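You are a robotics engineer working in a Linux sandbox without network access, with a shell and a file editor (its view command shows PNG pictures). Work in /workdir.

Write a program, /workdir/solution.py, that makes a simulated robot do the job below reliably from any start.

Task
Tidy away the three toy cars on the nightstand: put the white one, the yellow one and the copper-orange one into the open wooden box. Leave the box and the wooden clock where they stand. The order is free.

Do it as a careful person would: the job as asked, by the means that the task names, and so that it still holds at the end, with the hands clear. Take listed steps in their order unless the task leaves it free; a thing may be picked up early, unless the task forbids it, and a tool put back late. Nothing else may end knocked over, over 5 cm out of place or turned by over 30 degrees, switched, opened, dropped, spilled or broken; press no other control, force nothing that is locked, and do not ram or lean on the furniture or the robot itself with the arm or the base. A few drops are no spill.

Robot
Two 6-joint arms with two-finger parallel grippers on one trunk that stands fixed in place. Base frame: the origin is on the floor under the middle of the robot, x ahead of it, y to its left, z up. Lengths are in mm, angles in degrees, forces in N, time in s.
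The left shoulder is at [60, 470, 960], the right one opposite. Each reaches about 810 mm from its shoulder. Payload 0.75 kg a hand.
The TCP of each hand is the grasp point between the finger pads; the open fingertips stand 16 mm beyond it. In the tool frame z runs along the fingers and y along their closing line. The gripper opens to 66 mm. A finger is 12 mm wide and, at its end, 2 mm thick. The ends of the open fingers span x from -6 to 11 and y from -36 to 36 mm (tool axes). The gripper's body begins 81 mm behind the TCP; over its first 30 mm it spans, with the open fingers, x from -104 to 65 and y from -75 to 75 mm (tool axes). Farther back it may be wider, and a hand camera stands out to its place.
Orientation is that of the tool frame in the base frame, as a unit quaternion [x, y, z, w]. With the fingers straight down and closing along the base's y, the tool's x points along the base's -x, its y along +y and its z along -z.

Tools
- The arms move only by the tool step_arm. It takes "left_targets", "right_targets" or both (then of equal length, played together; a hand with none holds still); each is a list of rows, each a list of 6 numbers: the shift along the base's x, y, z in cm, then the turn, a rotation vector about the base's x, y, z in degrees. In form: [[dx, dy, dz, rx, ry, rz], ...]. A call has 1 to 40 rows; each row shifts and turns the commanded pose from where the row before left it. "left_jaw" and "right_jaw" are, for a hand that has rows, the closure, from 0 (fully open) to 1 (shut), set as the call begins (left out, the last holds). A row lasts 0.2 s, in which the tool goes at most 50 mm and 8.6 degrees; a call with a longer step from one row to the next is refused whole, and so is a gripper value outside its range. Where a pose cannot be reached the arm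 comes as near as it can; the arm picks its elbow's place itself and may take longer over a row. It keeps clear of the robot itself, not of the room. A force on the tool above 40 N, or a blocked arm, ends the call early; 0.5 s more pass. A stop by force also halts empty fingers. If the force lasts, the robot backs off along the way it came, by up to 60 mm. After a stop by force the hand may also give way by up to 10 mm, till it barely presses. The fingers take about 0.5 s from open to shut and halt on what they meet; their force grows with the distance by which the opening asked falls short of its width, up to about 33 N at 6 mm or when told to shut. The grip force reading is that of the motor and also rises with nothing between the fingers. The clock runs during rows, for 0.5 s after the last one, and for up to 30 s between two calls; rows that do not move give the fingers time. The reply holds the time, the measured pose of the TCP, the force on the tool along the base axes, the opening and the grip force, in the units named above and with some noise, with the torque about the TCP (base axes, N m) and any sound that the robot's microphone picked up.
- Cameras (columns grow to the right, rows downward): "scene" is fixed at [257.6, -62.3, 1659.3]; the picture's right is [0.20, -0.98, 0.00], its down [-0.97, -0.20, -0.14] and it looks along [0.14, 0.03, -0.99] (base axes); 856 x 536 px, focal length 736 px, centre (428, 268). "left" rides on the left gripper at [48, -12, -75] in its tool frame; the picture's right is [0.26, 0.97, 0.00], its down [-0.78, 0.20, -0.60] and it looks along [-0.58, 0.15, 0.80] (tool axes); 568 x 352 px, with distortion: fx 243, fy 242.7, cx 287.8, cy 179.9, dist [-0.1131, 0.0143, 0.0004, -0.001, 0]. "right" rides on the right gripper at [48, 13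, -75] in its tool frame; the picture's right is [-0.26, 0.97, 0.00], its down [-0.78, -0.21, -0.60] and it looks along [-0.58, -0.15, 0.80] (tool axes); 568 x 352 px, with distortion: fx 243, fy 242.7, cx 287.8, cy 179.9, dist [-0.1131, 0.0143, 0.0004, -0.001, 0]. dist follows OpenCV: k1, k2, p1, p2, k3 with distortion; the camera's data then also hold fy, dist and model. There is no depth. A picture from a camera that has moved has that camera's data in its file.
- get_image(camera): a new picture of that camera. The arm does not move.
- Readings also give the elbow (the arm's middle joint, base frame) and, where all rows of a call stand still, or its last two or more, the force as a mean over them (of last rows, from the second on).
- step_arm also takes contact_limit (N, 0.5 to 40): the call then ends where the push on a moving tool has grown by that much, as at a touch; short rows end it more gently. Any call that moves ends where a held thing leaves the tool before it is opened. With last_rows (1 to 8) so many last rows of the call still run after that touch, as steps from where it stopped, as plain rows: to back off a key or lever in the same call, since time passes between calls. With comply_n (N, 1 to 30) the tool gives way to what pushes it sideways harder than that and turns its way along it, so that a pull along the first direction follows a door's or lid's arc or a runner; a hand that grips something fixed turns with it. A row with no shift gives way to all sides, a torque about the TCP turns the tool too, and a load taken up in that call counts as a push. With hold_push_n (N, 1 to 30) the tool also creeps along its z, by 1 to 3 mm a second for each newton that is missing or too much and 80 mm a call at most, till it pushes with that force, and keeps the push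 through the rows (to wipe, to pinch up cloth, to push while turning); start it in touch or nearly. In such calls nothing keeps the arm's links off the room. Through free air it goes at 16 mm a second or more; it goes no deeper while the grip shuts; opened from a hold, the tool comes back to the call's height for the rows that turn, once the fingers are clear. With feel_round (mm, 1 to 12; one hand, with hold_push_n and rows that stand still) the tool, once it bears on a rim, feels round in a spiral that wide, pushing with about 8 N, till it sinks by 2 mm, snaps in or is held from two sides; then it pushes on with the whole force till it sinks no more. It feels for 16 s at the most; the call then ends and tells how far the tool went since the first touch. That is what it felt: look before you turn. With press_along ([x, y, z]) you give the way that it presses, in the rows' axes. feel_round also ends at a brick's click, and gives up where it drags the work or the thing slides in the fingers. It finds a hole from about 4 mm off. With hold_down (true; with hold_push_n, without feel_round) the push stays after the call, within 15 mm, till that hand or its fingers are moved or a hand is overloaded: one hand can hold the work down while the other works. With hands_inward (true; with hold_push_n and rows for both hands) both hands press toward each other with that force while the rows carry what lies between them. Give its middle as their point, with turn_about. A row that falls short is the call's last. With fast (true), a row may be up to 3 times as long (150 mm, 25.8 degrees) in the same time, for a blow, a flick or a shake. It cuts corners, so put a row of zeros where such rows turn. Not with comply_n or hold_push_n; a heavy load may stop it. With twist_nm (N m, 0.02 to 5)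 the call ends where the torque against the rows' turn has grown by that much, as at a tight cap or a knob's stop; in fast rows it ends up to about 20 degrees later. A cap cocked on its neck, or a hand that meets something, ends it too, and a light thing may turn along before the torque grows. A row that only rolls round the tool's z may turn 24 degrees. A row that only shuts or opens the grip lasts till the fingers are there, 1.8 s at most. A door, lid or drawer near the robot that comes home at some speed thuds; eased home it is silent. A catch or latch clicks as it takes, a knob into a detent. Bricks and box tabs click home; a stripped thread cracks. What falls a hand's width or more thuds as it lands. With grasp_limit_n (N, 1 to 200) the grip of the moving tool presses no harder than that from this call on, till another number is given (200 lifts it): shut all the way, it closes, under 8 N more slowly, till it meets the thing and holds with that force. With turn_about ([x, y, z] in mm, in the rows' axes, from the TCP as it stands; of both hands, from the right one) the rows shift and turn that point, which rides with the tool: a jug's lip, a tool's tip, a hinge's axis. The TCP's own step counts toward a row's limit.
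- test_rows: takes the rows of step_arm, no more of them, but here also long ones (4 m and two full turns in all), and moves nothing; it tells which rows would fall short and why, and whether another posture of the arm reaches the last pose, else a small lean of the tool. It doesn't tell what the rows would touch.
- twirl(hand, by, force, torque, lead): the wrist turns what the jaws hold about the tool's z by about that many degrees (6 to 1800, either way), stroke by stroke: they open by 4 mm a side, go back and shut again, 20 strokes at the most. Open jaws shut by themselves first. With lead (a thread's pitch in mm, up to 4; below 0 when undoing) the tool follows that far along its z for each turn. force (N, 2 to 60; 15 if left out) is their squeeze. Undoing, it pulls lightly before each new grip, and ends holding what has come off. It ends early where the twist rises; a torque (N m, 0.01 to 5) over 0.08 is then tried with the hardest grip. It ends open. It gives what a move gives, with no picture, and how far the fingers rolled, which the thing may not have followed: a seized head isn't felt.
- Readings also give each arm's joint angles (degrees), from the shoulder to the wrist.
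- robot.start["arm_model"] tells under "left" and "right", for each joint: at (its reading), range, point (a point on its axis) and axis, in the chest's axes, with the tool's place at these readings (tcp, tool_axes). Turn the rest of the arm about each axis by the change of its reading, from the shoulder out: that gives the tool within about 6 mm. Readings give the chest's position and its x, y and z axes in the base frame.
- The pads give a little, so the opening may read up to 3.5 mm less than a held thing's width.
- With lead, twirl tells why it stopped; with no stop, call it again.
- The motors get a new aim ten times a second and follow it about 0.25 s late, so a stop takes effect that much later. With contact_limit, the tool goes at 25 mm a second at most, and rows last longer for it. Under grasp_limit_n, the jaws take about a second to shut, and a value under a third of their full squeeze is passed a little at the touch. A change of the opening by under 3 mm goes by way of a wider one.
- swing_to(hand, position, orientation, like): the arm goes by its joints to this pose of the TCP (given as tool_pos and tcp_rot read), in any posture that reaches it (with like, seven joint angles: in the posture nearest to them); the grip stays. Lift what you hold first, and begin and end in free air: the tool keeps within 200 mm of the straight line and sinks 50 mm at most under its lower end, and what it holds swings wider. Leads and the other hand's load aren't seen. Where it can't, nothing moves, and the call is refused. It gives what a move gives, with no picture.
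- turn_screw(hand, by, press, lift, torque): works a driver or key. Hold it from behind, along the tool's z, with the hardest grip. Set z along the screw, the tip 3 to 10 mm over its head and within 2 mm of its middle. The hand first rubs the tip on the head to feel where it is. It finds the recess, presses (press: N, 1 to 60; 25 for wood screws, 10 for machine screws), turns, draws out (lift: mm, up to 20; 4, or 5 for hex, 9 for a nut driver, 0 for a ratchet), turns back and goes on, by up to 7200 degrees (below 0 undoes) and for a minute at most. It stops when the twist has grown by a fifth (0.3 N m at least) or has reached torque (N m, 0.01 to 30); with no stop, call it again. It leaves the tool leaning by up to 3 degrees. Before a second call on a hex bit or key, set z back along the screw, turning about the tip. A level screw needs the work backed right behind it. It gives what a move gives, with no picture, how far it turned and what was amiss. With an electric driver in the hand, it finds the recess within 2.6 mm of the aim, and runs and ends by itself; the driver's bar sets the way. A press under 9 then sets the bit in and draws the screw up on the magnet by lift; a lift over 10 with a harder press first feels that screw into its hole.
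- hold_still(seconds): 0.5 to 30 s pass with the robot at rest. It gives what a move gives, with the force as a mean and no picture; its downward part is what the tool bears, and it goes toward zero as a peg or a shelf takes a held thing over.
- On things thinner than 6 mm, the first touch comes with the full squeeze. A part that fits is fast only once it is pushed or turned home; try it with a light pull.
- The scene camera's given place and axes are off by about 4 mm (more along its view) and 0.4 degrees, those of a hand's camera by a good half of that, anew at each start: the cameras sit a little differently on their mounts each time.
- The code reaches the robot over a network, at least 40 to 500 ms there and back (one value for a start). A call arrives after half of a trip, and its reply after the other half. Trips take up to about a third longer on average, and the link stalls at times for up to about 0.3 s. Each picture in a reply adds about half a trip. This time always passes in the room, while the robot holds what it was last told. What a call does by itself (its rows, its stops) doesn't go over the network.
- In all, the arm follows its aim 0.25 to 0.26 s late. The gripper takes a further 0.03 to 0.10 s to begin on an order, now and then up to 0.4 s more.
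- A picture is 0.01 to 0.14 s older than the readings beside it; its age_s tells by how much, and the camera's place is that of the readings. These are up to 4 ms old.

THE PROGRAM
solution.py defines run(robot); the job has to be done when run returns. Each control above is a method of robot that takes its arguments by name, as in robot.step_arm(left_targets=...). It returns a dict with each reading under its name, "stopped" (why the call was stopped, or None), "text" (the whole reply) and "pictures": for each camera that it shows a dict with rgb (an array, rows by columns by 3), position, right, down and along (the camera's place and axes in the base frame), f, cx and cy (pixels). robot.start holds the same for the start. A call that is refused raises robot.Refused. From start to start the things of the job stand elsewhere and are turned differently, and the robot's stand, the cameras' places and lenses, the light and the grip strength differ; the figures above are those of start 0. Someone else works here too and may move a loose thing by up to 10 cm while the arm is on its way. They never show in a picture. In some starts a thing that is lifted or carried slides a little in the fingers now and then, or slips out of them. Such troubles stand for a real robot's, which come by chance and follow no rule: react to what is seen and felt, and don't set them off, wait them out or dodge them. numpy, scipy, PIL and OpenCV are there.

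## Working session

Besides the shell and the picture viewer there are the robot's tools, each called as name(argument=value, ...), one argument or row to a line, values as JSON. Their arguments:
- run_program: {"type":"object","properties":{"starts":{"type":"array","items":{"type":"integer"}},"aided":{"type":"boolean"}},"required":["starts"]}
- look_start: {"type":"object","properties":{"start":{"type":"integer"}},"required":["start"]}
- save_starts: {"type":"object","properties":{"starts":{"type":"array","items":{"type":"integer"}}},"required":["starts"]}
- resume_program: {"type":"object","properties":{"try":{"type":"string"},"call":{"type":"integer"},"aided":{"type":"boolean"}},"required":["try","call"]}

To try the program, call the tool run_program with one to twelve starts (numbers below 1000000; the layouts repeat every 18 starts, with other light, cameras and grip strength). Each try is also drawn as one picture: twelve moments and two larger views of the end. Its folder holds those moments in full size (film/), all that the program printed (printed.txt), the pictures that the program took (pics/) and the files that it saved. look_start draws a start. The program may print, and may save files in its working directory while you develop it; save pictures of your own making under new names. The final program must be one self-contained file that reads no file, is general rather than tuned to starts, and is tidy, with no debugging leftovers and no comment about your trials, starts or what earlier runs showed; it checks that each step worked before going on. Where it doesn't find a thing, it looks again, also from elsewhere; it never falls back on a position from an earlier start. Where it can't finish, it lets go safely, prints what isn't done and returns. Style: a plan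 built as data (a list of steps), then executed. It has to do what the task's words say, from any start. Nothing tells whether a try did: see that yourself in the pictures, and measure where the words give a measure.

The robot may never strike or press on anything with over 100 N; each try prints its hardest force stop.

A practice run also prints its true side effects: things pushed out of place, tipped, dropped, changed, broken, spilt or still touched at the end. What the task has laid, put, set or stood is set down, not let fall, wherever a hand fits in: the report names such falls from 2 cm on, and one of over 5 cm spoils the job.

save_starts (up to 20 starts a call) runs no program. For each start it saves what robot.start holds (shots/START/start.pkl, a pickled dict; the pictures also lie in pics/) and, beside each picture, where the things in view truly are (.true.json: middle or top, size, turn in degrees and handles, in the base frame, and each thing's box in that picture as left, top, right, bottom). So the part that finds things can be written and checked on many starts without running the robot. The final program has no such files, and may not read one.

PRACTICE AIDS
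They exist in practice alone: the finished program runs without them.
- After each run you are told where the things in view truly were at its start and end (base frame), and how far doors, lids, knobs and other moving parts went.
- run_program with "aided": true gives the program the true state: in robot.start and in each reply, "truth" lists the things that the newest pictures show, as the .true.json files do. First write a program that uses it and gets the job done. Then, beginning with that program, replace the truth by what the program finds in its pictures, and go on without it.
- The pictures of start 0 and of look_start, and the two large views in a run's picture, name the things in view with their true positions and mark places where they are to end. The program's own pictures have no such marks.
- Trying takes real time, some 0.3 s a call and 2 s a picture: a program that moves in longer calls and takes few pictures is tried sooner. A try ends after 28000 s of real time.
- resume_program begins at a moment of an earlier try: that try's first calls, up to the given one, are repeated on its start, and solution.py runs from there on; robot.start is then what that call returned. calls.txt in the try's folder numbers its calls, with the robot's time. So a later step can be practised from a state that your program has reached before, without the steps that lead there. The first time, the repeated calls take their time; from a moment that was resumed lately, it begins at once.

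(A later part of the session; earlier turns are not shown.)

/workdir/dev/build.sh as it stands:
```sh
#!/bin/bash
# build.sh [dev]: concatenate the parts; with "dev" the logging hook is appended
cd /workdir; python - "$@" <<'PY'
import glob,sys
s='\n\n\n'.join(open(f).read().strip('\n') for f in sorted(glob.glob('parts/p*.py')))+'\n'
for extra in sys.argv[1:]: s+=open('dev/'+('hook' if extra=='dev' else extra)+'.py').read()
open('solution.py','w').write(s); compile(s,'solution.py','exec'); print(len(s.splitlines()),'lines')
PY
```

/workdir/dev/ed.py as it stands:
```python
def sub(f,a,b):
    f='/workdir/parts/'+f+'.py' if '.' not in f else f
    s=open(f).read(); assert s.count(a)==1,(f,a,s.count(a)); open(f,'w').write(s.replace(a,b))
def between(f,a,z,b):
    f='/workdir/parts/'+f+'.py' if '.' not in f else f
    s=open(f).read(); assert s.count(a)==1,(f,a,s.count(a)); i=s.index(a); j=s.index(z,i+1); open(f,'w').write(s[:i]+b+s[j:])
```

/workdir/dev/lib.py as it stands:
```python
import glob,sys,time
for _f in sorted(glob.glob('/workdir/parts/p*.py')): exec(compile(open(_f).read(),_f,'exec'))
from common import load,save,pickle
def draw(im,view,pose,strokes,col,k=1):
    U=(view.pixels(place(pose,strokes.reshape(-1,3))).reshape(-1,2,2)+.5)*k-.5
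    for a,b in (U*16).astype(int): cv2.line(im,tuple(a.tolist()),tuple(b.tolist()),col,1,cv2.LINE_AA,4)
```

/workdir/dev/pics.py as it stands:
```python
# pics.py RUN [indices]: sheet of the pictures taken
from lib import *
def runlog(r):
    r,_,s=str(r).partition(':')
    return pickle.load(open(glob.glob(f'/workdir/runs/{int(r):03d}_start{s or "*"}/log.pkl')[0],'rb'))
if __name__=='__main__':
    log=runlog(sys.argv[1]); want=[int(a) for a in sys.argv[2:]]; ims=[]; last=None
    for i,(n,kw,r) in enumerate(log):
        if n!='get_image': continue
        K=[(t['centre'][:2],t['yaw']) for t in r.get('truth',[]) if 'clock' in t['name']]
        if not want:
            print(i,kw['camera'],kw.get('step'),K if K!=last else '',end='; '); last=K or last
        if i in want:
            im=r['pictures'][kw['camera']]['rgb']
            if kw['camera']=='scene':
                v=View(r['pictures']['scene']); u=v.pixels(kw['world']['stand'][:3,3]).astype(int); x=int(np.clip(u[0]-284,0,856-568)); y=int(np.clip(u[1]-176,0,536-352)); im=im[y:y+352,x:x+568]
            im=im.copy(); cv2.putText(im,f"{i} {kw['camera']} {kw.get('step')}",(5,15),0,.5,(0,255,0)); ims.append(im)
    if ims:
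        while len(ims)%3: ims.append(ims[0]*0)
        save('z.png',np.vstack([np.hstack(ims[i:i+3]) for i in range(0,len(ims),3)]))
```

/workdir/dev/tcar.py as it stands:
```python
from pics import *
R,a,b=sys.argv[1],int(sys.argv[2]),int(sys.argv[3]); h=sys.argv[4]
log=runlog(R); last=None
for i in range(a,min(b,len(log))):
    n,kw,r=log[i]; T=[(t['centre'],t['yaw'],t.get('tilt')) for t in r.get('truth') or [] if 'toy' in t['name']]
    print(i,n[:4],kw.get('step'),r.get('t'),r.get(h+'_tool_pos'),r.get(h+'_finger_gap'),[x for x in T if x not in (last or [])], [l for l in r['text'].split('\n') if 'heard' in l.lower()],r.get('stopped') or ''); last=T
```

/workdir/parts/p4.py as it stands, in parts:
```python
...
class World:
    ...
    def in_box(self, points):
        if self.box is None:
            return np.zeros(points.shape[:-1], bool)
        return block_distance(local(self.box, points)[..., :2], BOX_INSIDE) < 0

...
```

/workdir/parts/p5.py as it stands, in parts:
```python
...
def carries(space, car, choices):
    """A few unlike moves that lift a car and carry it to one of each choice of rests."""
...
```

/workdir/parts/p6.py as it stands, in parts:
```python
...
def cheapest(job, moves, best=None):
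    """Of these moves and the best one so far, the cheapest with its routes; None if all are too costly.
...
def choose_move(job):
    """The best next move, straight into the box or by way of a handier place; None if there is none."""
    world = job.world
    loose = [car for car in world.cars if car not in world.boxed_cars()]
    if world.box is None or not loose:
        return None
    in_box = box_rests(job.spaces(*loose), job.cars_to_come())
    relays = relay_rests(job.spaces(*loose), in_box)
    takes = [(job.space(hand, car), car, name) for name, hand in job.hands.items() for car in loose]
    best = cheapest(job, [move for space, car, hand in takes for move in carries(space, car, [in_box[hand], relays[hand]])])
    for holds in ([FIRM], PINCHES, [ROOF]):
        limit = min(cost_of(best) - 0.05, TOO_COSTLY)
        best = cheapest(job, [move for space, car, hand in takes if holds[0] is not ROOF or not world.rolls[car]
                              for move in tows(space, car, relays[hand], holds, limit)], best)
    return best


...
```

run_program(
  starts=[220,226],
  aided=true,
)

```text
start 220: the program ran to its end; ended at 282 s after 130 calls; force stops 0; side effects: none; picture: runs/029_start220/film.png
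truly, at the start (base frame, mm): toy car middle [314.0, -33.0, 703.0], turned 154.0 degrees; wooden box middle [497.0, -205.0, 724.0], turned 81.0 degrees; toy car middle [492.0, 70.0, 703.0], turned -175.0 degrees; toy car middle [361.0, -384.0, 703.0], turned -79.0 degrees; cage pendant middle [470.0, -130.0, 1248.0], turned -90.0 degrees; wooden clock middle [616.0, -401.0, 791.0], turned -90.0 degrees; front wheel middle [295.0, -24.0, 697.0], turned to 0.0 degrees (shut 0.0, open 360.0); rear wheel middle [333.0, -42.0, 697.0], turned to 0.0 degrees (shut 0.0, open 360.0); rear wheel middle [357.0, -363.0, 697.0], turned to 0.0 degrees (shut 0.0, open 360.0); front wheel middle [365.0, -405.0, 697.0], turned to 0.0 degrees (shut 0.0, open 360.0); front wheel middle [471.0, 68.0, 697.0], turned to -0.0 degrees (shut 0.0, open 360.0); rear wheel middle [513.0, 72.0, 697.0], turned to -0.0 degrees (shut 0.0, open 360.0)
truly, at the end (base frame, mm): toy car middle [384.0, -70.0, 703.0], turned 146.0 degrees; wooden box middle [497.0, -205.0, 724.0], turned 81.0 degrees; toy car middle [492.0, 70.0, 703.0], turned -175.0 degrees; toy car middle [397.0, -360.0, 703.0], turned -80.0 degrees; front wheel middle [400.0, -381.0, 697.0], turned to -274.2 degrees (shut 0.0, open 360.0); rear wheel middle [393.0, -339.0, 697.0], turned to -255.0 degrees (shut 0.0, open 360.0); wooden clock middle [616.0, -401.0, 791.0], turned -90.0 degrees
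truly, parts that move: front wheel turns from 0 (shut) to 360 (open) degrees: 0 at the start, 0 to 0 on the way, 0 at the end; rear wheel turns from 0 (shut) to 360 (open) degrees: 0 at the start, 0 to 0 on the way, 0 at the end; rear wheel turns from 0 (shut) to 360 (open) degrees: 0 at the start, 0 to 0 on the way, 0 at the end; front wheel turns from 0 (shut) to 360 (open) degrees: 0 at the start, 0 to 0 on the way, 0 at the end; front wheel turns from 0 (shut) to 360 (open) degrees: -0 at the start, -0 to -0 on the way, -0 at the end; rear wheel turns from 0 (shut) to 360 (open) degrees: -0 at the start, -0 to -0 on the way, -0 at the end; rear wheel turns from 0 (shut) to 360 (open) degrees: 0 at the start, -255 to 325.7 on the way, -255 at the end; front wheel turns from 0 (shut) to 360 (open) degrees: 0 at the start, -274.2 to 306.8 on the way, -274.2 at the end
Trouble: the yellow car is not where it should be
Not done. Cars not seen in the box: white, yellow, copper.

start 226: the program ran to its end; ended at 157 s after 62 calls; force stops 0; side effects: none; picture: runs/029_start226/film.png
truly, at the start (base frame, mm): toy car middle [329.0, 24.0, 703.0], turned -108.0 degrees; wooden box middle [344.0, -190.0, 724.0], turned 0.0 degrees; toy car middle [457.0, 41.0, 703.0], turned -38.0 degrees; toy car middle [479.0, -284.0, 703.0], turned 36.0 degrees; wooden clock middle [570.0, -372.0, 791.0], turned -90.0 degrees; rear wheel middle [462.0, -297.0, 697.0], turned to 0.0 degrees (shut 0.0, open 360.0); front wheel middle [496.0, -272.0, 697.0], turned to 0.0 degrees (shut 0.0, open 360.0); rear wheel middle [335.0, 44.0, 697.0], turned to 0.0 degrees (shut 0.0, open 360.0); front wheel middle [323.0, 4.0, 697.0], turned to 0.0 degrees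 (shut 0.0, open 360.0); rear wheel middle [440.0, 54.0, 697.0], turned to -0.0 degrees (shut 0.0, open 360.0); front wheel middle [474.0, 28.0, 697.0], turned to -0.0 degrees (shut 0.0, open 360.0); cage pendant middle [470.0, -130.0, 1248.0], turned -90.0 degrees; top nightstand drawer middle [417.0, -179.0, 523.0], slid to -0.0 (shut 0.0, open 250.0)
truly, at the end (base frame, mm): toy car middle [329.0, 24.0, 703.0], turned -108.0 degrees; wooden box middle [344.0, -190.0, 724.0], turned 0.0 degrees; toy car middle [550.0, -31.0, 703.0], turned -38.0 degrees; toy car middle [337.0, -383.0, 703.0], turned 35.0 degrees; rear wheel middle [319.0, -395.0, 697.0], turned to -1622.1 degrees (shut 0.0, open 360.0); front wheel middle [354.0, -371.0, 697.0], turned to -1622.9 degrees (shut 0.0, open 360.0); wooden clock middle [570.0, -372.0, 791.0], turned -90.0 degrees; rear wheel middle [335.0, 44.0, 697.0], turned to 0.0 degrees (shut 0.0, open 360.0)
truly, parts that move: rear wheel turns from 0 (shut) to 360 (open) degrees: 0 at the start, 0 to 0 on the way, 0 at the end; front wheel turns from 0 (shut) to 360 (open) degrees: 0 at the start, 0 to 0 on the way, 0 at the end; rear wheel turns from 0 (shut) to 360 (open) degrees: 0 at the start, 0 to 0 on the way, 0 at the end; front wheel turns from 0 (shut) to 360 (open) degrees: 0 at the start, 0 to 0 on the way, 0 at the end; rear wheel turns from 0 (shut) to 360 (open) degrees: -0 at the start, -0 to -0 on the way, -0 at the end; front wheel turns from 0 (shut) to 360 (open) degrees: -0 at the start, -0 to -0 on the way, -0 at the end; top nightstand drawer slides from 0 (shut) to 250 (open) mm: -0 at the start, -0 to -0 on the way, -0 at the end; front wheel turns from 0 (shut) to 360 (open) degrees: 0 at the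 start, -1622.9 to 0 on the way, -1622.9 at the end
Trouble: the copper car is not where it should be
Trouble: the left arm does not reach there
Not done. Cars not seen in the box: white, yellow, copper.
```

```bash
cd /workdir; for r in $(ls -d runs/*_start22[06] | tail -2); do echo $r; grep "TOW\|PRINT\|sighted\|touch\|STOP\|Error" $r/trace.txt | sed 's/ *[0-9]*r\]/]/' | cut -c1-150; done
```

```text
runs/029_start220
[  9   20s] TOW (0, 0, -10) yellow right 0.95 tilt -10.0 (372,-388,701|-79) -> (359,-314,701|-79)
[ 13   38s]  sighted (372,-388,700|-78) err(11,-4|1) in tool [ 2.9 -9.1 89.8]
[ 15   42s] PRINT Trouble: the yellow car is not where it should be
[ 19   52s] TOW (0, 20, -20) yellow right 0.88 tilt -15.0 (418,-425,701|-82) -> (410,-364,701|-82)
[ 23   69s]  sighted (418,-425,701|-79) err(12,-3|-0) in tool [ -8.  -15.3  86. ]
[ 25   72s]  sighted (419,-425,698|-80) err(13,-3|-1) in tool [-3.1 -8.8 53.9]
[ 34   82s]    touch True z 726.9 3.1/8 2.8/9 1.0/14 0.4/19 -0.4/-1 -0.3/-6
[ 40   94s]  sighted (409,-362,701|-81) err(12,-2|-1) in tool [ -2.2 -14.8  82.7]
[ 43   99s] TOW (85, 0, -35) white left 0.96 tilt -40.0 (327,-37,701|154) -> (401,-73,701|154)
[ 48  119s]  sighted (326,-39,696|150) err(12,-6|-4) in tool [-14.3   7.9  89. ]
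[ 50  122s]  sighted (326,-38,697|151) err(12,-5|-3) in tool [-12.7   2.2  49.6]
[ 60  134s]    touch True z 721.3 2.5/8 3.1/8 4.5/8 2.7/9 1.2/10 -0.2/11 0.0/-6 -0.6/-7
[ 68  151s]  sighted (397,-77,696|149) err(13,-5|-1) in tool [-15.7   4.9  79.3]
[ 71  159s] TOW (45, 15, 35) white left 1.29 tilt 30.0 (397,-76,701|150) -> (331,-38,701|150)
[ 76  179s]  sighted (397,-73,703|150) err(13,-1|-0) in tool [16.2  6.3 84.4]
[ 78  183s]  sighted (397,-77,700|148) err(13,-5|-2) in tool [ 6.7  5.6 55.2]
[ 90  196s]    touch True z 725.4 2.1/7 3.7/8 2.5/8 2.3/9 1.0/9 0.5/12 0.0/-2 -0.5/-1 -0.3/-4
[ 98  213s]  sighted (339,-39,700|148) err(12,-2|-1) in tool [ 8.2  7.6 83.8]
[101  220s] TOW (70, 20, 10) white left 0.91 tilt 5.0 (340,-41,701|150) -> (399,-75,701|150)
[107  245s]  sighted (340,-41,703|149) err(13,-4|0) in tool [ 3.8 -1.6 83.4]
[109  248s]  sighted (340,-41,702|149) err(13,-4|-0) in tool [ 1.5  7.  49.4]
[119  258s]    touch True z 732.8 2.7/6 2.7/7 0.6/8 0.3/11 0.0/-4 0.1/-5 -0.2/-5 -0.7/-8
[127  274s]  sighted (397,-76,704|147) err(13,-6|1) in tool [ 1.7 16.9 85.3]
[130  282s] PRINT Not done. Cars not seen in the box: white, yellow, copper.
runs/029_start226
[  7   15s] TOW (0, 20, -20) yellow right 1.65 tilt -25.0 (482,-283,701|35) -> (344,-381,701|35)
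[ 12   37s]  sighted (482,-283,702|36) err(3,1|-0) in tool [-11.6   7.2  81.3]
[ 14   41s]  sighted (482,-284,701|36) err(3,0|-0) in tool [-8.8  7.6 48.4]
[ 23   51s]    touch True z 728.6 2.9/7 3.3/8 2.2/9 0.7/10 0.0/12 -0.3/-5 -0.3/-7
[ 32   72s]  sighted (341,-383,701|34) err(4,-0|-1) in tool [-17.2   5.7  80.5]
[ 35   77s] TOW (45, 15, 35) copper left 1.44 tilt 30.0 (459,43,701|-38) -> (522,-6,701|-38)
[ 41  100s]  sighted (459,43,702|-36) err(2,2|2) in tool [17.8  7.1 80. ]
[ 43  103s] PRINT Trouble: the copper car is not where it should be
[ 48  114s] TOW (20, 10, -45) copper left 1.91 tilt -50.0 (552,-29,701|-38) -> (494,15,701|-38)
[ 55  140s]  sighted (552,-30,701|-36) err(2,1|2) in tool [-15.3  -3.9  79.8]
[ 57  143s]  sighted (550,-29,700|-32) err(0,2|6) in tool [-16.7   0.1  40.7]
[ 57  143s] PRINT Trouble: the left arm does not reach there
[ 62  156s] PRINT Not done. Cars not seen in the box: white, yellow, copper.
```

```bash
cd /workdir/dev && python tcar.py 29:226 39 48 left | cut -c1-260; sed -n '/\[ 41 /,/\[ 44 /p;/\[ 55 /,/\[ 58 /p' ../runs/029_start226/trace.txt | grep -v "cars r[1-9]" | cut -c1-170; python pics.py 29:226 41 43 57
```

```text
39 step reach 100.0 [440.6, 70.5, 776.5] 0.3 [([329.0, 24.0, 703.0], -108.0, 0), ([457.0, 41.0, 703.0], -38.0, 0), ([337.0, -383.0, 703.0], 35.0, 0)] [] 
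40 get_ watch_box None None None [] [] 
41 get_ choose_grip None None None [] [] 
42 step close_in 103.0 [459.5, 61.2, 748.3] 0.3 [([550.0, -31.0, 703.0], -38.0, 0)] [] 
43 get_ close_in None None None [] [] 
44 step draw_back 107.7 [460.5, 60.1, 748.7] 11.9 [] [] 
45 step draw_back 109.2 [451.7, 78.7, 776.2] 11.9 [] [] 
46 step park 111.9 [394.3, 225.6, 897.9] 11.9 [] [] 
47 step park 114.3 [294.1, 390.1, 961.5] 11.9 [] [] 
[ 41  100s   76r]  cars r0 c (471,51,701|-34) err(14,10|4) 0.84;
[ 41  100s   76r]   cal drift [1. 3.] [-0.9 -0.  -0.  -0.   0.9  0.7] [ 0.2 -0.  -0.1  0.4 -0.   0.2] rms [0.3 0.4 0.4]
[ 41  100s   76r]  sighted (459,43,702|-36) err(2,2|2) in tool [17.8  7.1 80. ]
[ 41  100s   76r] close_in
[ 41  100s   76r]  route l ok x0.00 L109 B126 K335 C20 o145 J2 peak 0.03 to [450.  59. 748.]
[ 42  103s   77r]    off [ 0.6 -0.9 -0.1] [-0.1  0.2 -0.6  1.9  0.5 -1.9] gap 0.3
[ 43  103s   78r]  cars r0 c (468,23,701|86) err(-82,54|-56) 0.02;
[ 43  103s   81r]   FAINT -0.00
[ 43  103s   81r] PRINT Trouble: the copper car is not where it should be
[ 43  103s   81r] draw_back
[ 44  108s   82r]    gap 12.3 -> 11.9
[ 55  140s  107r]  cars r0 c (554,-29,701|-36) err(4,2|2) 0.75;
[ 55  140s  107r]   cal drift [1. 4.] [-1.2 -0.1 -0.1  1.   0.8  0.7] [ 0.2 -0.  -0.1  0.4 -0.1  0.2] rms [0.3 0.4 0.2 0.3]
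[ 55  140s  107r]  sighted (552,-30,701|-36) err(2,1|2) in tool [-15.3  -3.9  79.8]
[ 55  140s  107r] close_in
[ 55  140s  107r]  route l ok x0.00 L138 B97 K276 C16 o90 J0 peak 0.12 to [540.  -8. 741.]
[ 56  143s  108r]    off [ 0.5  0.3 -0. ] [-0.  -0.   0.1 -0.8 -0.3  0.6] gap 0.1
[ 57  143s  109r]  cars r0 c (545,-40,701|-7) err(-5,-9|31) 0.46;
[ 57  143s  112r]   cal drift [3. 0.] [-1.1 -0.   0.1  1.3  0.8  1.3] [ 0.4 -0.  -0.1  0.5  0.3  0.3] rms [0.4 0.4 0.4 0.8 1.7]
[ 57  143s  112r]  sighted (550,-29,700|-32) err(0,2|6) in tool [-16.7   0.1  40.7]
[ 57  143s  112r] roll
[ 57  143s  112r] PRINT Trouble: the left arm does not reach there
[ 57  143s  112r] draw_back
[ 58  148s  113r]    gap 12.1 -> 11.8
```

View /workdir/dev/z.png

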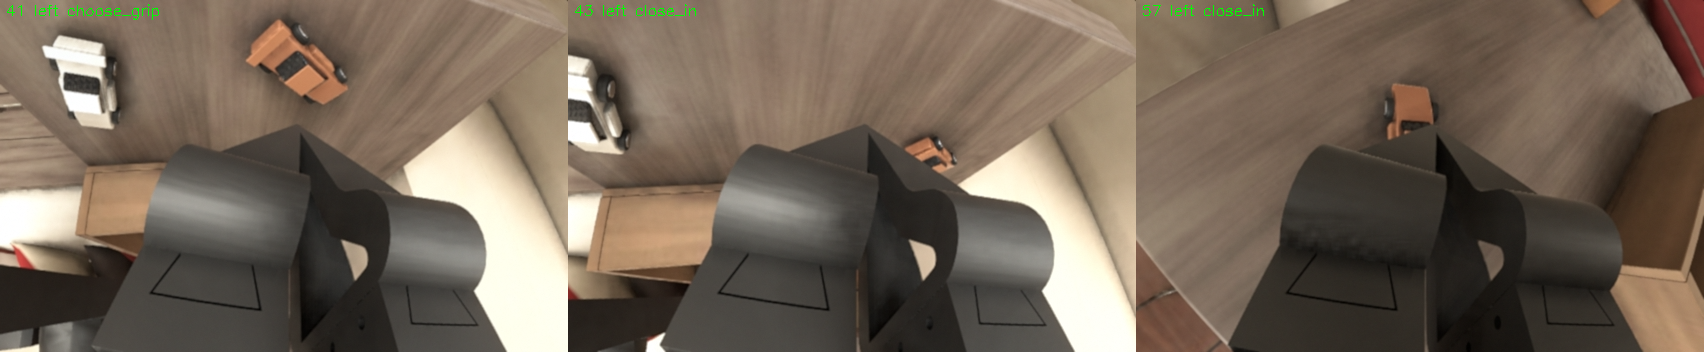

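```bash
cd /workdir/dev && python - <<'E'
from ed import *
sub('p6','''    best = cheapest(job, [move for space, car, hand in takes for move in carries(space, car, [in_box[hand], relays[hand]])])
''','''    best = cheapest(job, [move for space, car, hand in takes
                          for move in carries(space, car, [in_box[hand], relays[hand]])])
''')
E
./build.sh dev; rm -rf parts_v10; cp -r ../parts parts_v10; awk 'length>120' ../parts/*.py
```

```text
1978 lines
```

run_program(
  starts=[288,289,290,291,292,293,294,295,296,297,249,240],
  aided=true,
)

```text
start 288: the program ran to its end; ended at 378 s after 187 calls; force stops 0; side effects: none; picture: runs/030_start288/film.png
truly, at the start (base frame, mm): toy car middle [396.0, 11.0, 703.0], turned -129.0 degrees; wooden box middle [441.0, -136.0, 724.0], turned 80.0 degrees; toy car middle [485.0, 61.0, 703.0], turned 144.0 degrees; toy car middle [486.0, -292.0, 703.0], turned -104.0 degrees; rear wheel middle [409.0, 27.0, 697.0], turned to 0.0 degrees (shut 0.0, open 360.0); front wheel middle [383.0, -5.0, 697.0], turned to 0.0 degrees (shut 0.0, open 360.0); front wheel middle [468.0, 73.0, 697.0], turned to -0.0 degrees (shut 0.0, open 360.0); cage pendant middle [520.0, -130.0, 1248.0], turned -90.0 degrees; rear wheel middle [502.0, 49.0, 697.0], turned to -0.0 degrees (shut 0.0, open 360.0); rear wheel middle [491.0, -272.0, 697.0], turned to 0.0 degrees (shut 0.0, open 360.0); front wheel middle [481.0, -313.0, 697.0], turned to 0.0 degrees (shut 0.0, open 360.0)
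truly, at the end (base frame, mm): toy car middle [389.0, -133.0, 711.0], turned -104.0 degrees; wooden box middle [441.0, -136.0, 724.0], turned 80.0 degrees; toy car middle [494.0, -142.0, 711.0], turned 175.0 degrees; toy car middle [429.0, -124.0, 711.0], turned -84.0 degrees; wooden clock middle [603.0, -372.0, 791.0], turned -90.0 degrees
truly, parts that move: rear wheel turns from 0 (shut) to 360 (open) degrees: 0 at the start, 0 to 0 on the way, 0 at the end; front wheel turns from 0 (shut) to 360 (open) degrees: 0 at the start, 0 to 0 on the way, 0 at the end; front wheel turns from 0 (shut) to 360 (open) degrees: -0 at the start, -0 to -0 on the way, -0 at the end; rear wheel turns from 0 (shut) to 360 (open) degrees: -0 at the start, -0 to -0 on the way, -0 at the end; rear wheel turns from 0 (shut) to 360 (open) degrees: 0 at the start, 0 to 0 on the way, 0 at the end; front wheel turns from 0 (shut) to 360 (open) degrees: 0 at the start, 0 to 0 on the way, 0 at the end; rear wheel turns from 0 (shut) to 360 (open) degrees: 0 at the start, -25.1 to 0 on the way, -0 at the end; top nightstand drawer slides from 0 (shut) to 250 (open) mm: -0 at the start, -0 to -0 on the way, -0 at the end
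All three cars are in the box.

start 289: the program ran to its end; ended at 532 s after 252 calls; force stops 0; side effects: none; picture: runs/030_start289/film.png
truly, at the start (base frame, mm): toy car middle [353.0, -10.0, 703.0], turned -10.0 degrees; wooden box middle [370.0, -206.0, 724.0], turned 19.0 degrees; toy car middle [444.0, 5.0, 703.0], turned -77.0 degrees; toy car middle [337.0, -470.0, 703.0], turned 93.0 degrees; cage pendant middle [470.0, -180.0, 1248.0], turned -90.0 degrees; rear wheel middle [332.0, -6.0, 697.0], turned to 0.0 degrees (shut 0.0, open 360.0); front wheel middle [374.0, -14.0, 697.0], turned to 0.0 degrees (shut 0.0, open 360.0); rear wheel middle [439.0, 25.0, 697.0], turned to -0.0 degrees (shut 0.0, open 360.0); front wheel middle [449.0, -16.0, 697.0], turned to -0.0 degrees (shut 0.0, open 360.0); front wheel middle [336.0, -449.0, 697.0], turned to 0.0 degrees (shut 0.0, open 360.0); rear wheel middle [338.0, -491.0, 697.0], turned to 0.0 degrees (shut 0.0, open 360.0)
truly, at the end (base frame, mm): toy car middle [355.0, -153.0, 711.0], turned 12.0 degrees; wooden box middle [370.0, -206.0, 724.0], turned 19.0 degrees; toy car middle [390.0, -256.0, 711.0], turned 23.0 degrees; toy car middle [376.0, -206.0, 711.0], turned 18.0 degrees; moose cushion middle [340.0, 557.0, 562.0]
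truly, parts that move: rear wheel turns from 0 (shut) to 360 (open) degrees: 0 at the start, 0 to 0 on the way, 0 at the end; front wheel turns from 0 (shut) to 360 (open) degrees: 0 at the start, 0 to 0 on the way, 0 at the end; rear wheel turns from 0 (shut) to 360 (open) degrees: -0 at the start, -0 to -0 on the way, -0 at the end; front wheel turns from 0 (shut) to 360 (open) degrees: -0 at the start, -0 to -0 on the way, -0 at the end; front wheel turns from 0 (shut) to 360 (open) degrees: 0 at the start, 0 to 0 on the way, 0 at the end; rear wheel turns from 0 (shut) to 360 (open) degrees: 0 at the start, 0 to 0 on the way, 0 at the end; top nightstand drawer slides from 0 (shut) to 250 (open) mm: -0 at the start, -0 to -0 on the way, -0 at the end; rear wheel turns from 0 (shut) to 360 (open) degrees: 0 at the start, -0.3 to 40.1 on the way, 40.1 at the end
All three cars are in the box.

start 290: the program ran to its end; ended at 658 s after 286 calls; force stops 0; side effects: car copper was dropped, not set down; toy car was let fall 9 cm into its place; picture: runs/030_start290/film.png
truly, at the start (base frame, mm): toy car middle [353.0, 71.0, 703.0], turned -166.0 degrees; wooden box middle [403.0, -182.0, 724.0], turned -73.0 degrees; toy car middle [411.0, 5.0, 703.0], turned 24.0 degrees; toy car middle [356.0, -424.0, 703.0], turned -27.0 degrees; cage pendant middle [467.0, -136.0, 1248.0], turned -85.0 degrees; wooden clock middle [554.0, -372.0, 791.0], turned -90.0 degrees; front wheel middle [375.0, -434.0, 697.0], turned to 0.0 degrees (shut 0.0, open 360.0); rear wheel middle [337.0, -415.0, 697.0], turned to 0.0 degrees (shut 0.0, open 360.0); front wheel middle [333.0, 66.0, 697.0], turned to 0.0 degrees (shut 0.0, open 360.0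); rear wheel middle [373.0, 76.0, 697.0], turned to 0.0 degrees (shut 0.0, open 360.0); rear wheel middle [392.0, -4.0, 697.0], turned to -0.0 degrees (shut 0.0, open 360.0); front wheel middle [430.0, 13.0, 697.0], turned to -0.0 degrees (shut 0.0, open 360.0)
truly, at the end (base frame, mm): toy car middle [414.0, -177.0, 711.0], turned -106.0 degrees; wooden box middle [403.0, -182.0, 724.0], turned -73.0 degrees; toy car middle [345.0, -214.0, 711.0], turned 18.0 degrees; toy car middle [458.0, -163.0, 711.0], turned -93.0 degrees; wooden clock middle [554.0, -372.0, 791.0], turned -90.0 degrees; rear wheel middle [325.0, -220.0, 705.0], turned to -172.4 degrees (shut 0.0, open 360.0); front wheel middle [365.0, -207.0, 705.0], turned to 105.0 degrees (shut 0.0, open 360.0); front wheel middle [408.0, -197.0, 705.0], turned to 13.1 degrees (shut 0.0, open 360.0); front wheel middle [457.0, -184.0, 705.0], turned to 11.0 degrees (shut 0.0, open 360.0)
truly, parts that move: front wheel turns from 0 (shut) to 360 (open) degrees: 0 at the start, 0 to 0 on the way, 0 at the end; rear wheel turns from 0 (shut) to 360 (open) degrees: 0 at the start, 0 to 0 on the way, 0 at the end; front wheel turns from 0 (shut) to 360 (open) degrees: 0 at the start, 0 to 0 on the way, 0 at the end; rear wheel turns from 0 (shut) to 360 (open) degrees: 0 at the start, 0 to 0 on the way, 0 at the end; rear wheel turns from 0 (shut) to 360 (open) degrees: -0 at the start, -0 to -0 on the way, -0 at the end; front wheel turns from 0 (shut) to 360 (open) degrees: -0 at the start, -0 to -0 on the way, -0 at the end; front wheel turns from 0 (shut) to 360 (open) degrees: 0 at the start, 0 to 0 on the way, 0 at the end; rear wheel turns from 0 (shut) to 360 (open) degrees: 0 at the start, -172.4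 to 0 on the way, -172.4 at the end
Trouble: the copper car slipped out of the fingers
Trouble: the yellow car slipped out of the fingers
All three cars are in the box.

start 291: the program ran to its end; ended at 375 s after 186 calls; force stops 0; side effects: none; picture: runs/030_start291/film.png
truly, at the start (base frame, mm): toy car middle [420.0, -7.0, 703.0], turned 172.0 degrees; wooden box middle [388.0, -157.0, 724.0], turned -102.0 degrees; toy car middle [430.0, 48.0, 703.0], turned 12.0 degrees; toy car middle [472.0, -368.0, 703.0], turned 113.0 degrees; wooden clock middle [570.0, -372.0, 791.0], turned -90.0 degrees; rear wheel middle [409.0, 43.0, 697.0], turned to -0.0 degrees (shut 0.0, open 360.0); front wheel middle [399.0, -4.0, 697.0], turned to 0.0 degrees (shut 0.0, open 360.0); front wheel middle [464.0, -349.0, 697.0], turned to 0.0 degrees (shut 0.0, open 360.0); front wheel middle [451.0, 52.0, 697.0], turned to -0.0 degrees (shut 0.0, open 360.0); rear wheel middle [480.0, -387.0, 697.0], turned to 0.0 degrees (shut 0.0, open 360.0); rear wheel middle [441.0, -10.0, 697.0], turned to 0.0 degrees (shut 0.0, open 360.0); cage pendant middle [470.0, -130.0, 1248.0], turned -90.0 degrees
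truly, at the end (base frame, mm): toy car middle [381.0, -160.0, 711.0], turned -102.0 degrees; wooden box middle [388.0, -157.0, 724.0], turned -102.0 degrees; toy car middle [433.0, -162.0, 711.0], turned 61.0 degrees; toy car middle [333.0, -135.0, 711.0], turned -101.0 degrees; wooden clock middle [570.0, -372.0, 791.0], turned -90.0 degrees; front wheel middle [377.0, -181.0, 705.0], turned to -25.0 degrees (shut 0.0, open 360.0); rear wheel middle [423.0, -180.0, 705.0], turned to 22.3 degrees (shut 0.0, open 360.0); front wheel middle [329.0, -155.0, 705.0], turned to -13.3 degrees (shut 0.0, open 360.0)
truly, parts that move: rear wheel turns from 0 (shut) to 360 (open) degrees: -0 at the start, -0 to -0 on the way, -0 at the end; front wheel turns from 0 (shut) to 360 (open) degrees: 0 at the start, 0 to 0 on the way, 0 at the end; front wheel turns from 0 (shut) to 360 (open) degrees: 0 at the start, 0 to 0 on the way, 0 at the end; front wheel turns from 0 (shut) to 360 (open) degrees: -0 at the start, -0 to -0 on the way, -0 at the end; rear wheel turns from 0 (shut) to 360 (open) degrees: 0 at the start, 0 to 0 on the way, 0 at the end; rear wheel turns from 0 (shut) to 360 (open) degrees: 0 at the start, 0 to 0 on the way, 0 at the end; front wheel turns from 0 (shut) to 360 (open) degrees: 0 at the start, -13.3 to 0 on the way, -13.3 at the end; rear wheel turns from 0 (shut) to 360 (open) degrees: 0 at the start, -14.4 to 22.3 on the way, 22.3 at the end
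All three cars are in the box.

start 292: the program ran to its end; ended at 544 s after 225 calls; force stops 0; side effects: none; picture: runs/030_start292/film.png
truly, at the start (base frame, mm): toy car middle [314.0, -33.0, 703.0], turned 154.0 degrees; wooden box middle [497.0, -205.0, 724.0], turned 81.0 degrees; toy car middle [492.0, 70.0, 703.0], turned -175.0 degrees; toy car middle [361.0, -384.0, 703.0], turned -79.0 degrees; cage pendant middle [470.0, -130.0, 1248.0], turned -90.0 degrees; rear wheel middle [357.0, -363.0, 697.0], turned to 0.0 degrees (shut 0.0, open 360.0); front wheel middle [365.0, -405.0, 697.0], turned to 0.0 degrees (shut 0.0, open 360.0); wooden clock middle [616.0, -401.0, 791.0], turned -90.0 degrees; front wheel middle [295.0, -24.0, 697.0], turned to 0.0 degrees (shut 0.0, open 360.0); rear wheel middle [333.0, -42.0, 697.0], turned to 0.0 degrees (shut 0.0, open 360.0); front wheel middle [471.0, 68.0, 697.0], turned to -0.0 degrees (shut 0.0, open 360.0); rear wheel middle [513.0, 72.0, 697.0], turned to -0.0 degrees (shut 0.0, open 360.0)
truly, at the end (base frame, mm): toy car middle [540.0, -206.0, 711.0], turned -99.0 degrees; wooden box middle [497.0, -205.0, 724.0], turned 81.0 degrees; toy car middle [492.0, -197.0, 711.0], turned -101.0 degrees; toy car middle [447.0, -195.0, 711.0], turned -90.0 degrees; wooden clock middle [616.0, -401.0, 791.0], turned -90.0 degrees; front wheel middle [447.0, -216.0, 705.0], turned to 5.1 degrees (shut 0.0, open 360.0); front wheel middle [536.0, -227.0, 705.0], turned to -24.0 degrees (shut 0.0, open 360.0); rear wheel middle [447.0, -174.0, 705.0], turned to -20.4 degrees (shut 0.0, open 360.0)
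truly, parts that move: rear wheel turns from 0 (shut) to 360 (open) degrees: 0 at the start, 0 to 0 on the way, 0 at the end; front wheel turns from 0 (shut) to 360 (open) degrees: 0 at the start, -0.1 to 0 on the way, -0.1 at the end; front wheel turns from 0 (shut) to 360 (open) degrees: 0 at the start, 0 to 0 on the way, 0 at the end; rear wheel turns from 0 (shut) to 360 (open) degrees: 0 at the start, 0 to 0 on the way, 0 at the end; front wheel turns from 0 (shut) to 360 (open) degrees: -0 at the start, -0 to -0 on the way, -0 at the end; rear wheel turns from 0 (shut) to 360 (open) degrees: -0 at the start, -0 to -0 on the way, -0 at the end; front wheel turns from 0 (shut) to 360 (open) degrees: 0 at the start, 0 to 5.1 on the way, 5.1 at the end; rear wheel turns from 0 (shut) to 360 (open) degrees: 0 at the start, -20.4 to 603.9 on the way, -20.4 at the end
Trouble: the copper car is not where it should be
All three cars are in the box.

start 293: the program ran to its end; ended at 604 s after 280 calls; force stops 0; side effects: none; picture: runs/030_start293/film.png
truly, at the start (base frame, mm): toy car middle [300.0, 39.0, 703.0], turned -136.0 degrees; wooden box middle [414.0, -141.0, 724.0], turned 95.0 degrees; toy car middle [466.0, 46.0, 703.0], turned -56.0 degrees; toy car middle [437.0, -394.0, 703.0], turned 36.0 degrees; wooden clock middle [616.0, -327.0, 791.0], turned -90.0 degrees; rear wheel middle [315.0, 54.0, 697.0], turned to 0.0 degrees (shut 0.0, open 360.0); front wheel middle [285.0, 24.0, 697.0], turned to 0.0 degrees (shut 0.0, open 360.0); front wheel middle [454.0, -382.0, 697.0], turned to 0.0 degrees (shut 0.0, open 360.0); rear wheel middle [454.0, 63.0, 697.0], turned to -0.0 degrees (shut 0.0, open 360.0); rear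 wheel middle [420.0, -406.0, 697.0], turned to 0.0 degrees (shut 0.0, open 360.0); front wheel middle [478.0, 29.0, 697.0], turned to -0.0 degrees (shut 0.0, open 360.0); cage pendant middle [470.0, -130.0, 1248.0], turned -90.0 degrees
truly, at the end (base frame, mm): toy car middle [464.0, -124.0, 711.0], turned -160.0 degrees; wooden box middle [414.0, -141.0, 724.0], turned 95.0 degrees; toy car middle [406.0, -138.0, 711.0], turned 85.0 degrees; toy car middle [355.0, -150.0, 711.0], turned 93.0 degrees; wooden clock middle [616.0, -327.0, 791.0], turned -90.0 degrees; rear wheel middle [356.0, -171.0, 705.0], turned to 15.6 degrees (shut 0.0, open 360.0)
truly, parts that move: rear wheel turns from 0 (shut) to 360 (open) degrees: 0 at the start, 0 to 0 on the way, 0 at the end; front wheel turns from 0 (shut) to 360 (open) degrees: 0 at the start, 0 to 0 on the way, 0 at the end; front wheel turns from 0 (shut) to 360 (open) degrees: 0 at the start, 0 to 0 on the way, 0 at the end; rear wheel turns from 0 (shut) to 360 (open) degrees: -0 at the start, -0 to -0 on the way, -0 at the end; rear wheel turns from 0 (shut) to 360 (open) degrees: 0 at the start, 0 to 0 on the way, 0 at the end; front wheel turns from 0 (shut) to 360 (open) degrees: -0 at the start, -0 to -0 on the way, -0 at the end; front wheel turns from 0 (shut) to 360 (open) degrees: 0 at the start, 0 to 0 on the way, 0 at the end; top nightstand drawer slides from 0 (shut) to 250 (open) mm: -0 at the start, -0 to -0 on the way, -0 at the end
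Trouble: the copper car is not where it should be
All three cars are in the box.

start 294: the program ran to its end; ended at 778 s after 326 calls; force stops 1, the hardest at 40 N; side effects: none; picture: runs/030_start294/film.png
truly, at the start (base frame, mm): toy car middle [393.0, 9.0, 703.0], turned 48.0 degrees; wooden box middle [418.0, -136.0, 724.0], turned 104.0 degrees; toy car middle [516.0, 77.0, 703.0], turned -18.0 degrees; toy car middle [574.0, -287.0, 703.0], turned 99.0 degrees; cage pendant middle [520.0, -130.0, 1248.0], turned -90.0 degrees; rear wheel middle [379.0, -7.0, 697.0], turned to 0.0 degrees (shut 0.0, open 360.0); front wheel middle [407.0, 24.0, 697.0], turned to 0.0 degrees (shut 0.0, open 360.0); rear wheel middle [496.0, 83.0, 697.0], turned to -0.0 degrees (shut 0.0, open 360.0)
truly, at the end (base frame, mm): toy car middle [431.0, -135.0, 707.0], turned 110.0 degrees; wooden box middle [418.0, -136.0, 724.0], turned 104.0 degrees; toy car middle [375.0, -142.0, 711.0], turned -62.0 degrees; toy car middle [473.0, -122.0, 711.0], turned -62.0 degrees; front wheel middle [385.0, -160.0, 705.0], turned to 31.9 degrees (shut 0.0, open 360.0); rear wheel middle [438.0, -154.0, 713.0], turned to -67.1 degrees (shut 0.0, open 360.0); wooden clock middle [668.0, -306.0, 791.0], turned -101.0 degrees; rear wheel middle [366.0, -123.0, 705.0], turned to -7.5 degrees (shut 0.0, open 360.0)
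truly, parts that move: rear wheel turns from 0 (shut) to 360 (open) degrees: 0 at the start, 0 to 0 on the way, 0 at the end; front wheel turns from 0 (shut) to 360 (open) degrees: 0 at the start, 0 to 780.6 on the way, 31.9 at the end; rear wheel turns from 0 (shut) to 360 (open) degrees: -0 at the start, -0 to -0 on the way, -0 at the end; front wheel turns from 0 (shut) to 360 (open) degrees: 0 at the start, 0 to 0 on the way, 0 at the end; front wheel turns from 0 (shut) to 360 (open) degrees: -0 at the start, -0 to -0 on the way, -0 at the end; rear wheel turns from 0 (shut) to 360 (open) degrees: 0 at the start, -67.2 to 767.5 on the way, -0 at the end; rear wheel turns from 0 (shut) to 360 (open) degrees: 0 at the start, 0 to 0 on the way, 0 at the end; top nightstand drawer slides from 0 (shut) to 250 (open) mm: -0 at the start, -0 to -0 on the way, -0 at the end
Trouble: the yellow car is not where it should be
Trouble: the right arm was stopped: stopped in row 1 (right hand): the force on the tool passed its limit at 40 N (the readings are from after the stop); the commanded pose is now the measured one
Trouble: the white car slipped out of the fingers
Trouble: the white car slipped out of the fingers
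All three cars are in the box.

start 295: the program ran to its end; ended at 987 s after 342 calls; force stops 0; side effects: none; picture: runs/030_start295/film.png
truly, at the start (base frame, mm): toy car middle [354.0, -84.0, 703.0], turned 108.0 degrees; wooden box middle [514.0, -128.0, 724.0], turned -16.0 degrees; toy car middle [518.0, 57.0, 703.0], turned -61.0 degrees; toy car middle [521.0, -307.0, 703.0], turned -161.0 degrees; wooden clock middle [616.0, -340.0, 791.0], turned -90.0 degrees; front wheel middle [501.0, -314.0, 697.0], turned to 0.0 degrees (shut 0.0, open 360.0); rear wheel middle [541.0, -300.0, 697.0], turned to 0.0 degrees (shut 0.0, open 360.0); cage pendant middle [470.0, -130.0, 1248.0], turned -90.0 degrees; front wheel middle [347.0, -64.0, 697.0], turned to 0.0 degrees (shut 0.0, open 360.0); rear wheel middle [508.0, 75.0, 697.0], turned to -0.0 degrees (shut 0.0, open 360.0); rear wheel middle [361.0, -104.0, 697.0], turned to 0.0 degrees (shut 0.0, open 360.0); front wheel middle [528.0, 39.0, 697.0], turned to -0.0 degrees (shut 0.0, open 360.0)
truly, at the end (base frame, mm): toy car middle [520.0, -175.0, 711.0], turned 176.0 degrees; wooden box middle [514.0, -128.0, 724.0], turned -16.0 degrees; toy car middle [532.0, -75.0, 711.0], turned 70.0 degrees; toy car middle [533.0, -130.0, 711.0], turned 171.0 degrees; wooden clock middle [616.0, -340.0, 791.0], turned -90.0 degrees
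truly, parts that move: front wheel turns from 0 (shut) to 360 (open) degrees: 0 at the start, 0 to 0 on the way, 0 at the end; rear wheel turns from 0 (shut) to 360 (open) degrees: 0 at the start, 0 to 0 on the way, 0 at the end; front wheel turns from 0 (shut) to 360 (open) degrees: 0 at the start, 0 to 0 on the way, 0 at the end; rear wheel turns from 0 (shut) to 360 (open) degrees: -0 at the start, -0 to -0 on the way, -0 at the end; rear wheel turns from 0 (shut) to 360 (open) degrees: 0 at the start, 0 to 0 on the way, 0 at the end; front wheel turns from 0 (shut) to 360 (open) degrees: -0 at the start, -0 to -0 on the way, -0 at the end; front wheel turns from 0 (shut) to 360 (open) degrees: 0 at the start, 0 to 23.2 on the way, 1.6 at the end; rear wheel turns from 0 (shut) to 360 (open) degrees: 0 at the start, -18.8 to 535.5 on the way, 31.1 at the end
Trouble: the yellow car is not where it should be
Not done. Cars not seen in the box: copper.

start 296: the program ran to its end; ended at 729 s after 353 calls; force stops 0; side effects: none; picture: runs/030_start296/film.png
truly, at the start (base frame, mm): toy car middle [319.0, 64.0, 703.0], turned 165.0 degrees; wooden box middle [432.0, -162.0, 724.0], turned 116.0 degrees; toy car middle [561.0, 46.0, 703.0], turned -166.0 degrees; toy car middle [478.0, -415.0, 703.0], turned -37.0 degrees; wooden clock middle [616.0, -323.0, 791.0], turned -90.0 degrees; rear wheel middle [461.0, -402.0, 697.0], turned to 0.0 degrees (shut 0.0, open 360.0); front wheel middle [495.0, -428.0, 697.0], turned to 0.0 degrees (shut 0.0, open 360.0); rear wheel middle [339.0, 58.0, 697.0], turned to 0.0 degrees (shut 0.0, open 360.0); front wheel middle [299.0, 70.0, 697.0], turned to 0.0 degrees (shut 0.0, open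 360.0); cage pendant middle [470.0, -130.0, 1248.0], turned -90.0 degrees; front wheel middle [541.0, 41.0, 697.0], turned to -0.0 degrees (shut 0.0, open 360.0); rear wheel middle [581.0, 51.0, 697.0], turned to -0.0 degrees (shut 0.0, open 360.0); top nightstand drawer middle [417.0, -179.0, 523.0], slid to -0.0 (shut 0.0, open 250.0)
truly, at the end (base frame, mm): toy car middle [387.0, -191.0, 711.0], turned 116.0 degrees; wooden box middle [432.0, -162.0, 724.0], turned 116.0 degrees; toy car middle [491.0, -141.0, 711.0], turned -169.0 degrees; toy car middle [421.0, -154.0, 711.0], turned -61.0 degrees; rear wheel middle [396.0, -210.0, 705.0], turned to -28.2 degrees (shut 0.0, open 360.0); wooden clock middle [616.0, -323.0, 791.0], turned -90.0 degrees; front wheel middle [377.0, -172.0, 705.0], turned to 17.5 degrees (shut 0.0, open 360.0)
truly, parts that move: rear wheel turns from 0 (shut) to 360 (open) degrees: 0 at the start, -1.6 to 0 on the way, -1.6 at the end; front wheel turns from 0 (shut) to 360 (open) degrees: 0 at the start, 0 to 0 on the way, 0 at the end; rear wheel turns from 0 (shut) to 360 (open) degrees: 0 at the start, 0 to 0 on the way, 0 at the end; front wheel turns from 0 (shut) to 360 (open) degrees: 0 at the start, 0 to 0 on the way, 0 at the end; front wheel turns from 0 (shut) to 360 (open) degrees: -0 at the start, -0 to -0 on the way, -0 at the end; rear wheel turns from 0 (shut) to 360 (open) degrees: -0 at the start, -0 to -0 on the way, -0 at the end; top nightstand drawer slides from 0 (shut) to 250 (open) mm: -0 at the start, -0 to -0 on the way, -0 at the end; middle nightstand drawer slides from 0 (shut) to 250 (open) mm: 0 at the start, 0 to 0 on the way, 0 at the end
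Trouble: the yellow car slipped out of the fingers
Trouble: the yellow car slipped out of the fingers
All three cars are in the box.

start 297: the program ran to its end; ended at 535 s after 235 calls; force stops 0; side effects: none; picture: runs/030_start297/film.png
truly, at the start (base frame, mm): toy car middle [254.0, 357.0, 703.0], turned -141.0 degrees; wooden box middle [439.0, 202.0, 724.0], turned 101.0 degrees; toy car middle [411.0, 409.0, 703.0], turned -148.0 degrees; toy car middle [588.0, 70.0, 703.0], turned -152.0 degrees; cage pendant middle [459.0, 276.0, 1248.0], turned -45.0 degrees; front wheel middle [394.0, 398.0, 697.0], turned to -0.0 degrees (shut 0.0, open 360.0); rear wheel middle [429.0, 420.0, 697.0], turned to -0.0 degrees (shut 0.0, open 360.0); rear wheel middle [270.0, 370.0, 697.0], turned to 0.0 degrees (shut 0.0, open 360.0); front wheel middle [237.0, 344.0, 697.0], turned to 0.0 degrees (shut 0.0, open 360.0); front wheel middle [569.0, 60.0, 697.0], turned to 0.0 degrees (shut 0.0, open 360.0); rear wheel middle [606.0, 80.0, 697.0], turned to 0.0 degrees (shut 0.0, open 360.0)
truly, at the end (base frame, mm): toy car middle [417.0, 170.0, 711.0], turned -3.0 degrees; wooden box middle [439.0, 202.0, 724.0], turned 101.0 degrees; toy car middle [386.0, 214.0, 711.0], turned -169.0 degrees; toy car middle [472.0, 228.0, 711.0], turned -135.0 degrees; cage pendant middle [459.0, 276.0, 1248.0], turned -45.0 degrees; star cushion middle [527.0, -683.0, 755.0]; front wheel middle [365.0, 210.0, 705.0], turned to 11.0 degrees (shut 0.0, open 360.0); rear wheel middle [406.0, 218.0, 705.0], turned to -23.4 degrees (shut 0.0, open 360.0)
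truly, parts that move: front wheel turns from 0 (shut) to 360 (open) degrees: -0 at the start, -0 to -0 on the way, -0 at the end; rear wheel turns from 0 (shut) to 360 (open) degrees: -0 at the start, -0 to -0 on the way, -0 at the end; rear wheel turns from 0 (shut) to 360 (open) degrees: 0 at the start, 0 to 0 on the way, 0 at the end; front wheel turns from 0 (shut) to 360 (open) degrees: 0 at the start, 0 to 0 on the way, 0 at the end; front wheel turns from 0 (shut) to 360 (open) degrees: 0 at the start, 0 to 0 on the way, 0 at the end; rear wheel turns from 0 (shut) to 360 (open) degrees: 0 at the start, 0 to 0 on the way, 0 at the end; top nightstand drawer slides from 0 (shut) to 250 (open) mm: -0 at the start, -0 to -0 on the way, -0 at the end; middle nightstand drawer slides from 0 (shut) to 250 (open) mm: 0 at the start, 0 to 0 on the way, 0 at the end
Trouble: the copper car is not where it should be
All three cars are in the box.

start 249: the program ran to its end; ended at 1666 s after 658 calls; force stops 2, the hardest at 40 N; side effects: none; picture: runs/030_start249/film.png
truly, at the start (base frame, mm): toy car middle [378.0, 67.0, 703.0], turned 30.0 degrees; wooden box middle [425.0, -86.0, 724.0], turned 112.0 degrees; toy car middle [541.0, 58.0, 703.0], turned -8.0 degrees; toy car middle [522.0, -266.0, 703.0], turned -172.0 degrees; cage pendant middle [470.0, -128.0, 1248.0], turned -85.0 degrees; rear wheel middle [360.0, 56.0, 697.0], turned to 0.0 degrees (shut 0.0, open 360.0); front wheel middle [396.0, 78.0, 697.0], turned to 0.0 degrees (shut 0.0, open 360.0); rear wheel middle [520.0, 61.0, 697.0], turned to -0.0 degrees (shut 0.0, open 360.0)
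truly, at the end (base frame, mm): toy car middle [405.0, -125.0, 711.0], turned 9.0 degrees; wooden box middle [425.0, -90.0, 724.0], turned 112.0 degrees; toy car middle [415.0, -82.0, 717.0], turned -116.0 degrees; toy car middle [463.0, -100.0, 711.0], turned 123.0 degrees; wooden clock middle [616.0, -312.0, 791.0], turned -90.0 degrees; rear wheel middle [384.0, -128.0, 705.0], turned to 219.2 degrees (shut 0.0, open 360.0); cage pendant middle [469.0, -130.0, 1248.0], turned -85.0 degrees; front wheel middle [405.0, -102.0, 717.0], turned to -33.4 degrees (shut 0.0, open 360.0)
truly, parts that move: rear wheel turns from 0 (shut) to 360 (open) degrees: 0 at the start, 0 to 0 on the way, 0 at the end; front wheel turns from 0 (shut) to 360 (open) degrees: 0 at the start, -33.4 to 236.4 on the way, -33.4 at the end; rear wheel turns from 0 (shut) to 360 (open) degrees: -0 at the start, -0 to -0 on the way, -0 at the end; front wheel turns from 0 (shut) to 360 (open) degrees: 0 at the start, 0 to 0 on the way, 0 at the end; front wheel turns from 0 (shut) to 360 (open) degrees: -0 at the start, -0 to -0 on the way, -0 at the end; rear wheel turns from 0 (shut) to 360 (open) degrees: 0 at the start, 0 to 219.2 on the way, 219.2 at the end; front wheel turns from 0 (shut) to 360 (open) degrees: 0 at the start, 0 to 0 on the way, 0 at the end; top nightstand drawer slides from 0 (shut) to 250 (open) mm: -0 at the start, -0 to -0 on the way, -0 at the end
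Trouble: the box is not where it should be
Trouble: the right hand met something above the copper car
Trouble: the right hand met something above the copper car
Trouble: the right hand met something above the copper car
Trouble: the copper car is not where it should be
Trouble: the left hand finds no good place in the box
Trouble: the copper car is not where it should be
Trouble: the right hand met something above the copper car
Trouble: the right arm was stopped: stopped in row 1 (right hand): the force on the tool passed its limit at 40 N (the readings are from after the stop); the commanded pose is now the measured one
Trouble: the right hand met something above the copper car
Trouble: the right arm was stopped: stopped in row 1 (right hand): the force on the tool passed its limit at 40 N (the readings are from after the stop); the commanded pose is now the measured one
Trouble: the copper car is not where it should be
Trouble: the copper car is not where it should be
All three cars are in the box.

start 240: the program ran to its end; ended at 392 s after 186 calls; force stops 0; side effects: none; picture: runs/030_start240/film.png
truly, at the start (base frame, mm): toy car middle [393.0, 9.0, 703.0], turned 48.0 degrees; wooden box middle [418.0, -136.0, 724.0], turned 104.0 degrees; toy car middle [516.0, 77.0, 703.0], turned -18.0 degrees; toy car middle [574.0, -287.0, 703.0], turned 99.0 degrees; cage pendant middle [520.0, -130.0, 1248.0], turned -90.0 degrees; rear wheel middle [379.0, -7.0, 697.0], turned to 0.0 degrees (shut 0.0, open 360.0); front wheel middle [407.0, 25.0, 697.0], turned to 0.0 degrees (shut 0.0, open 360.0); front wheel middle [571.0, -266.0, 697.0], turned to 0.0 degrees (shut 0.0, open 360.0); rear wheel middle [577.0, -308.0,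 697.0], turned to 0.0 degrees (shut 0.0, open 360.0); rear wheel middle [496.0, 83.0, 697.0], turned to -0.0 degrees (shut 0.0, open 360.0); wooden clock middle [666.0, -312.0, 791.0], turned -90.0 degrees; front wheel middle [536.0, 71.0, 697.0], turned to -0.0 degrees (shut 0.0, open 360.0)
truly, at the end (base frame, mm): toy car middle [407.0, -138.0, 711.0], turned 112.0 degrees; wooden box middle [418.0, -136.0, 724.0], turned 104.0 degrees; toy car middle [465.0, -123.0, 711.0], turned 3.0 degrees; toy car middle [365.0, -159.0, 711.0], turned 81.0 degrees; rear wheel middle [361.0, -180.0, 705.0], turned to -18.5 degrees (shut 0.0, open 360.0)
truly, parts that move: rear wheel turns from 0 (shut) to 360 (open) degrees: 0 at the start, 0 to 0 on the way, 0 at the end; front wheel turns from 0 (shut) to 360 (open) degrees: 0 at the start, 0 to 0 on the way, 0 at the end; front wheel turns from 0 (shut) to 360 (open) degrees: 0 at the start, 0 to 0 on the way, 0 at the end; rear wheel turns from 0 (shut) to 360 (open) degrees: 0 at the start, 0 to 0 on the way, 0 at the end; rear wheel turns from 0 (shut) to 360 (open) degrees: -0 at the start, -0 to -0 on the way, -0 at the end; front wheel turns from 0 (shut) to 360 (open) degrees: -0 at the start, -0 to -0 on the way, -0 at the end; front wheel turns from 0 (shut) to 360 (open) degrees: 0 at the start, 0 to 0 on the way, -0 at the end; rear wheel turns from 0 (shut) to 360 (open) degrees: 0 at the start, -18.5 to 0 on the way, -18.5 at the end
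All three cars are in the box.
```

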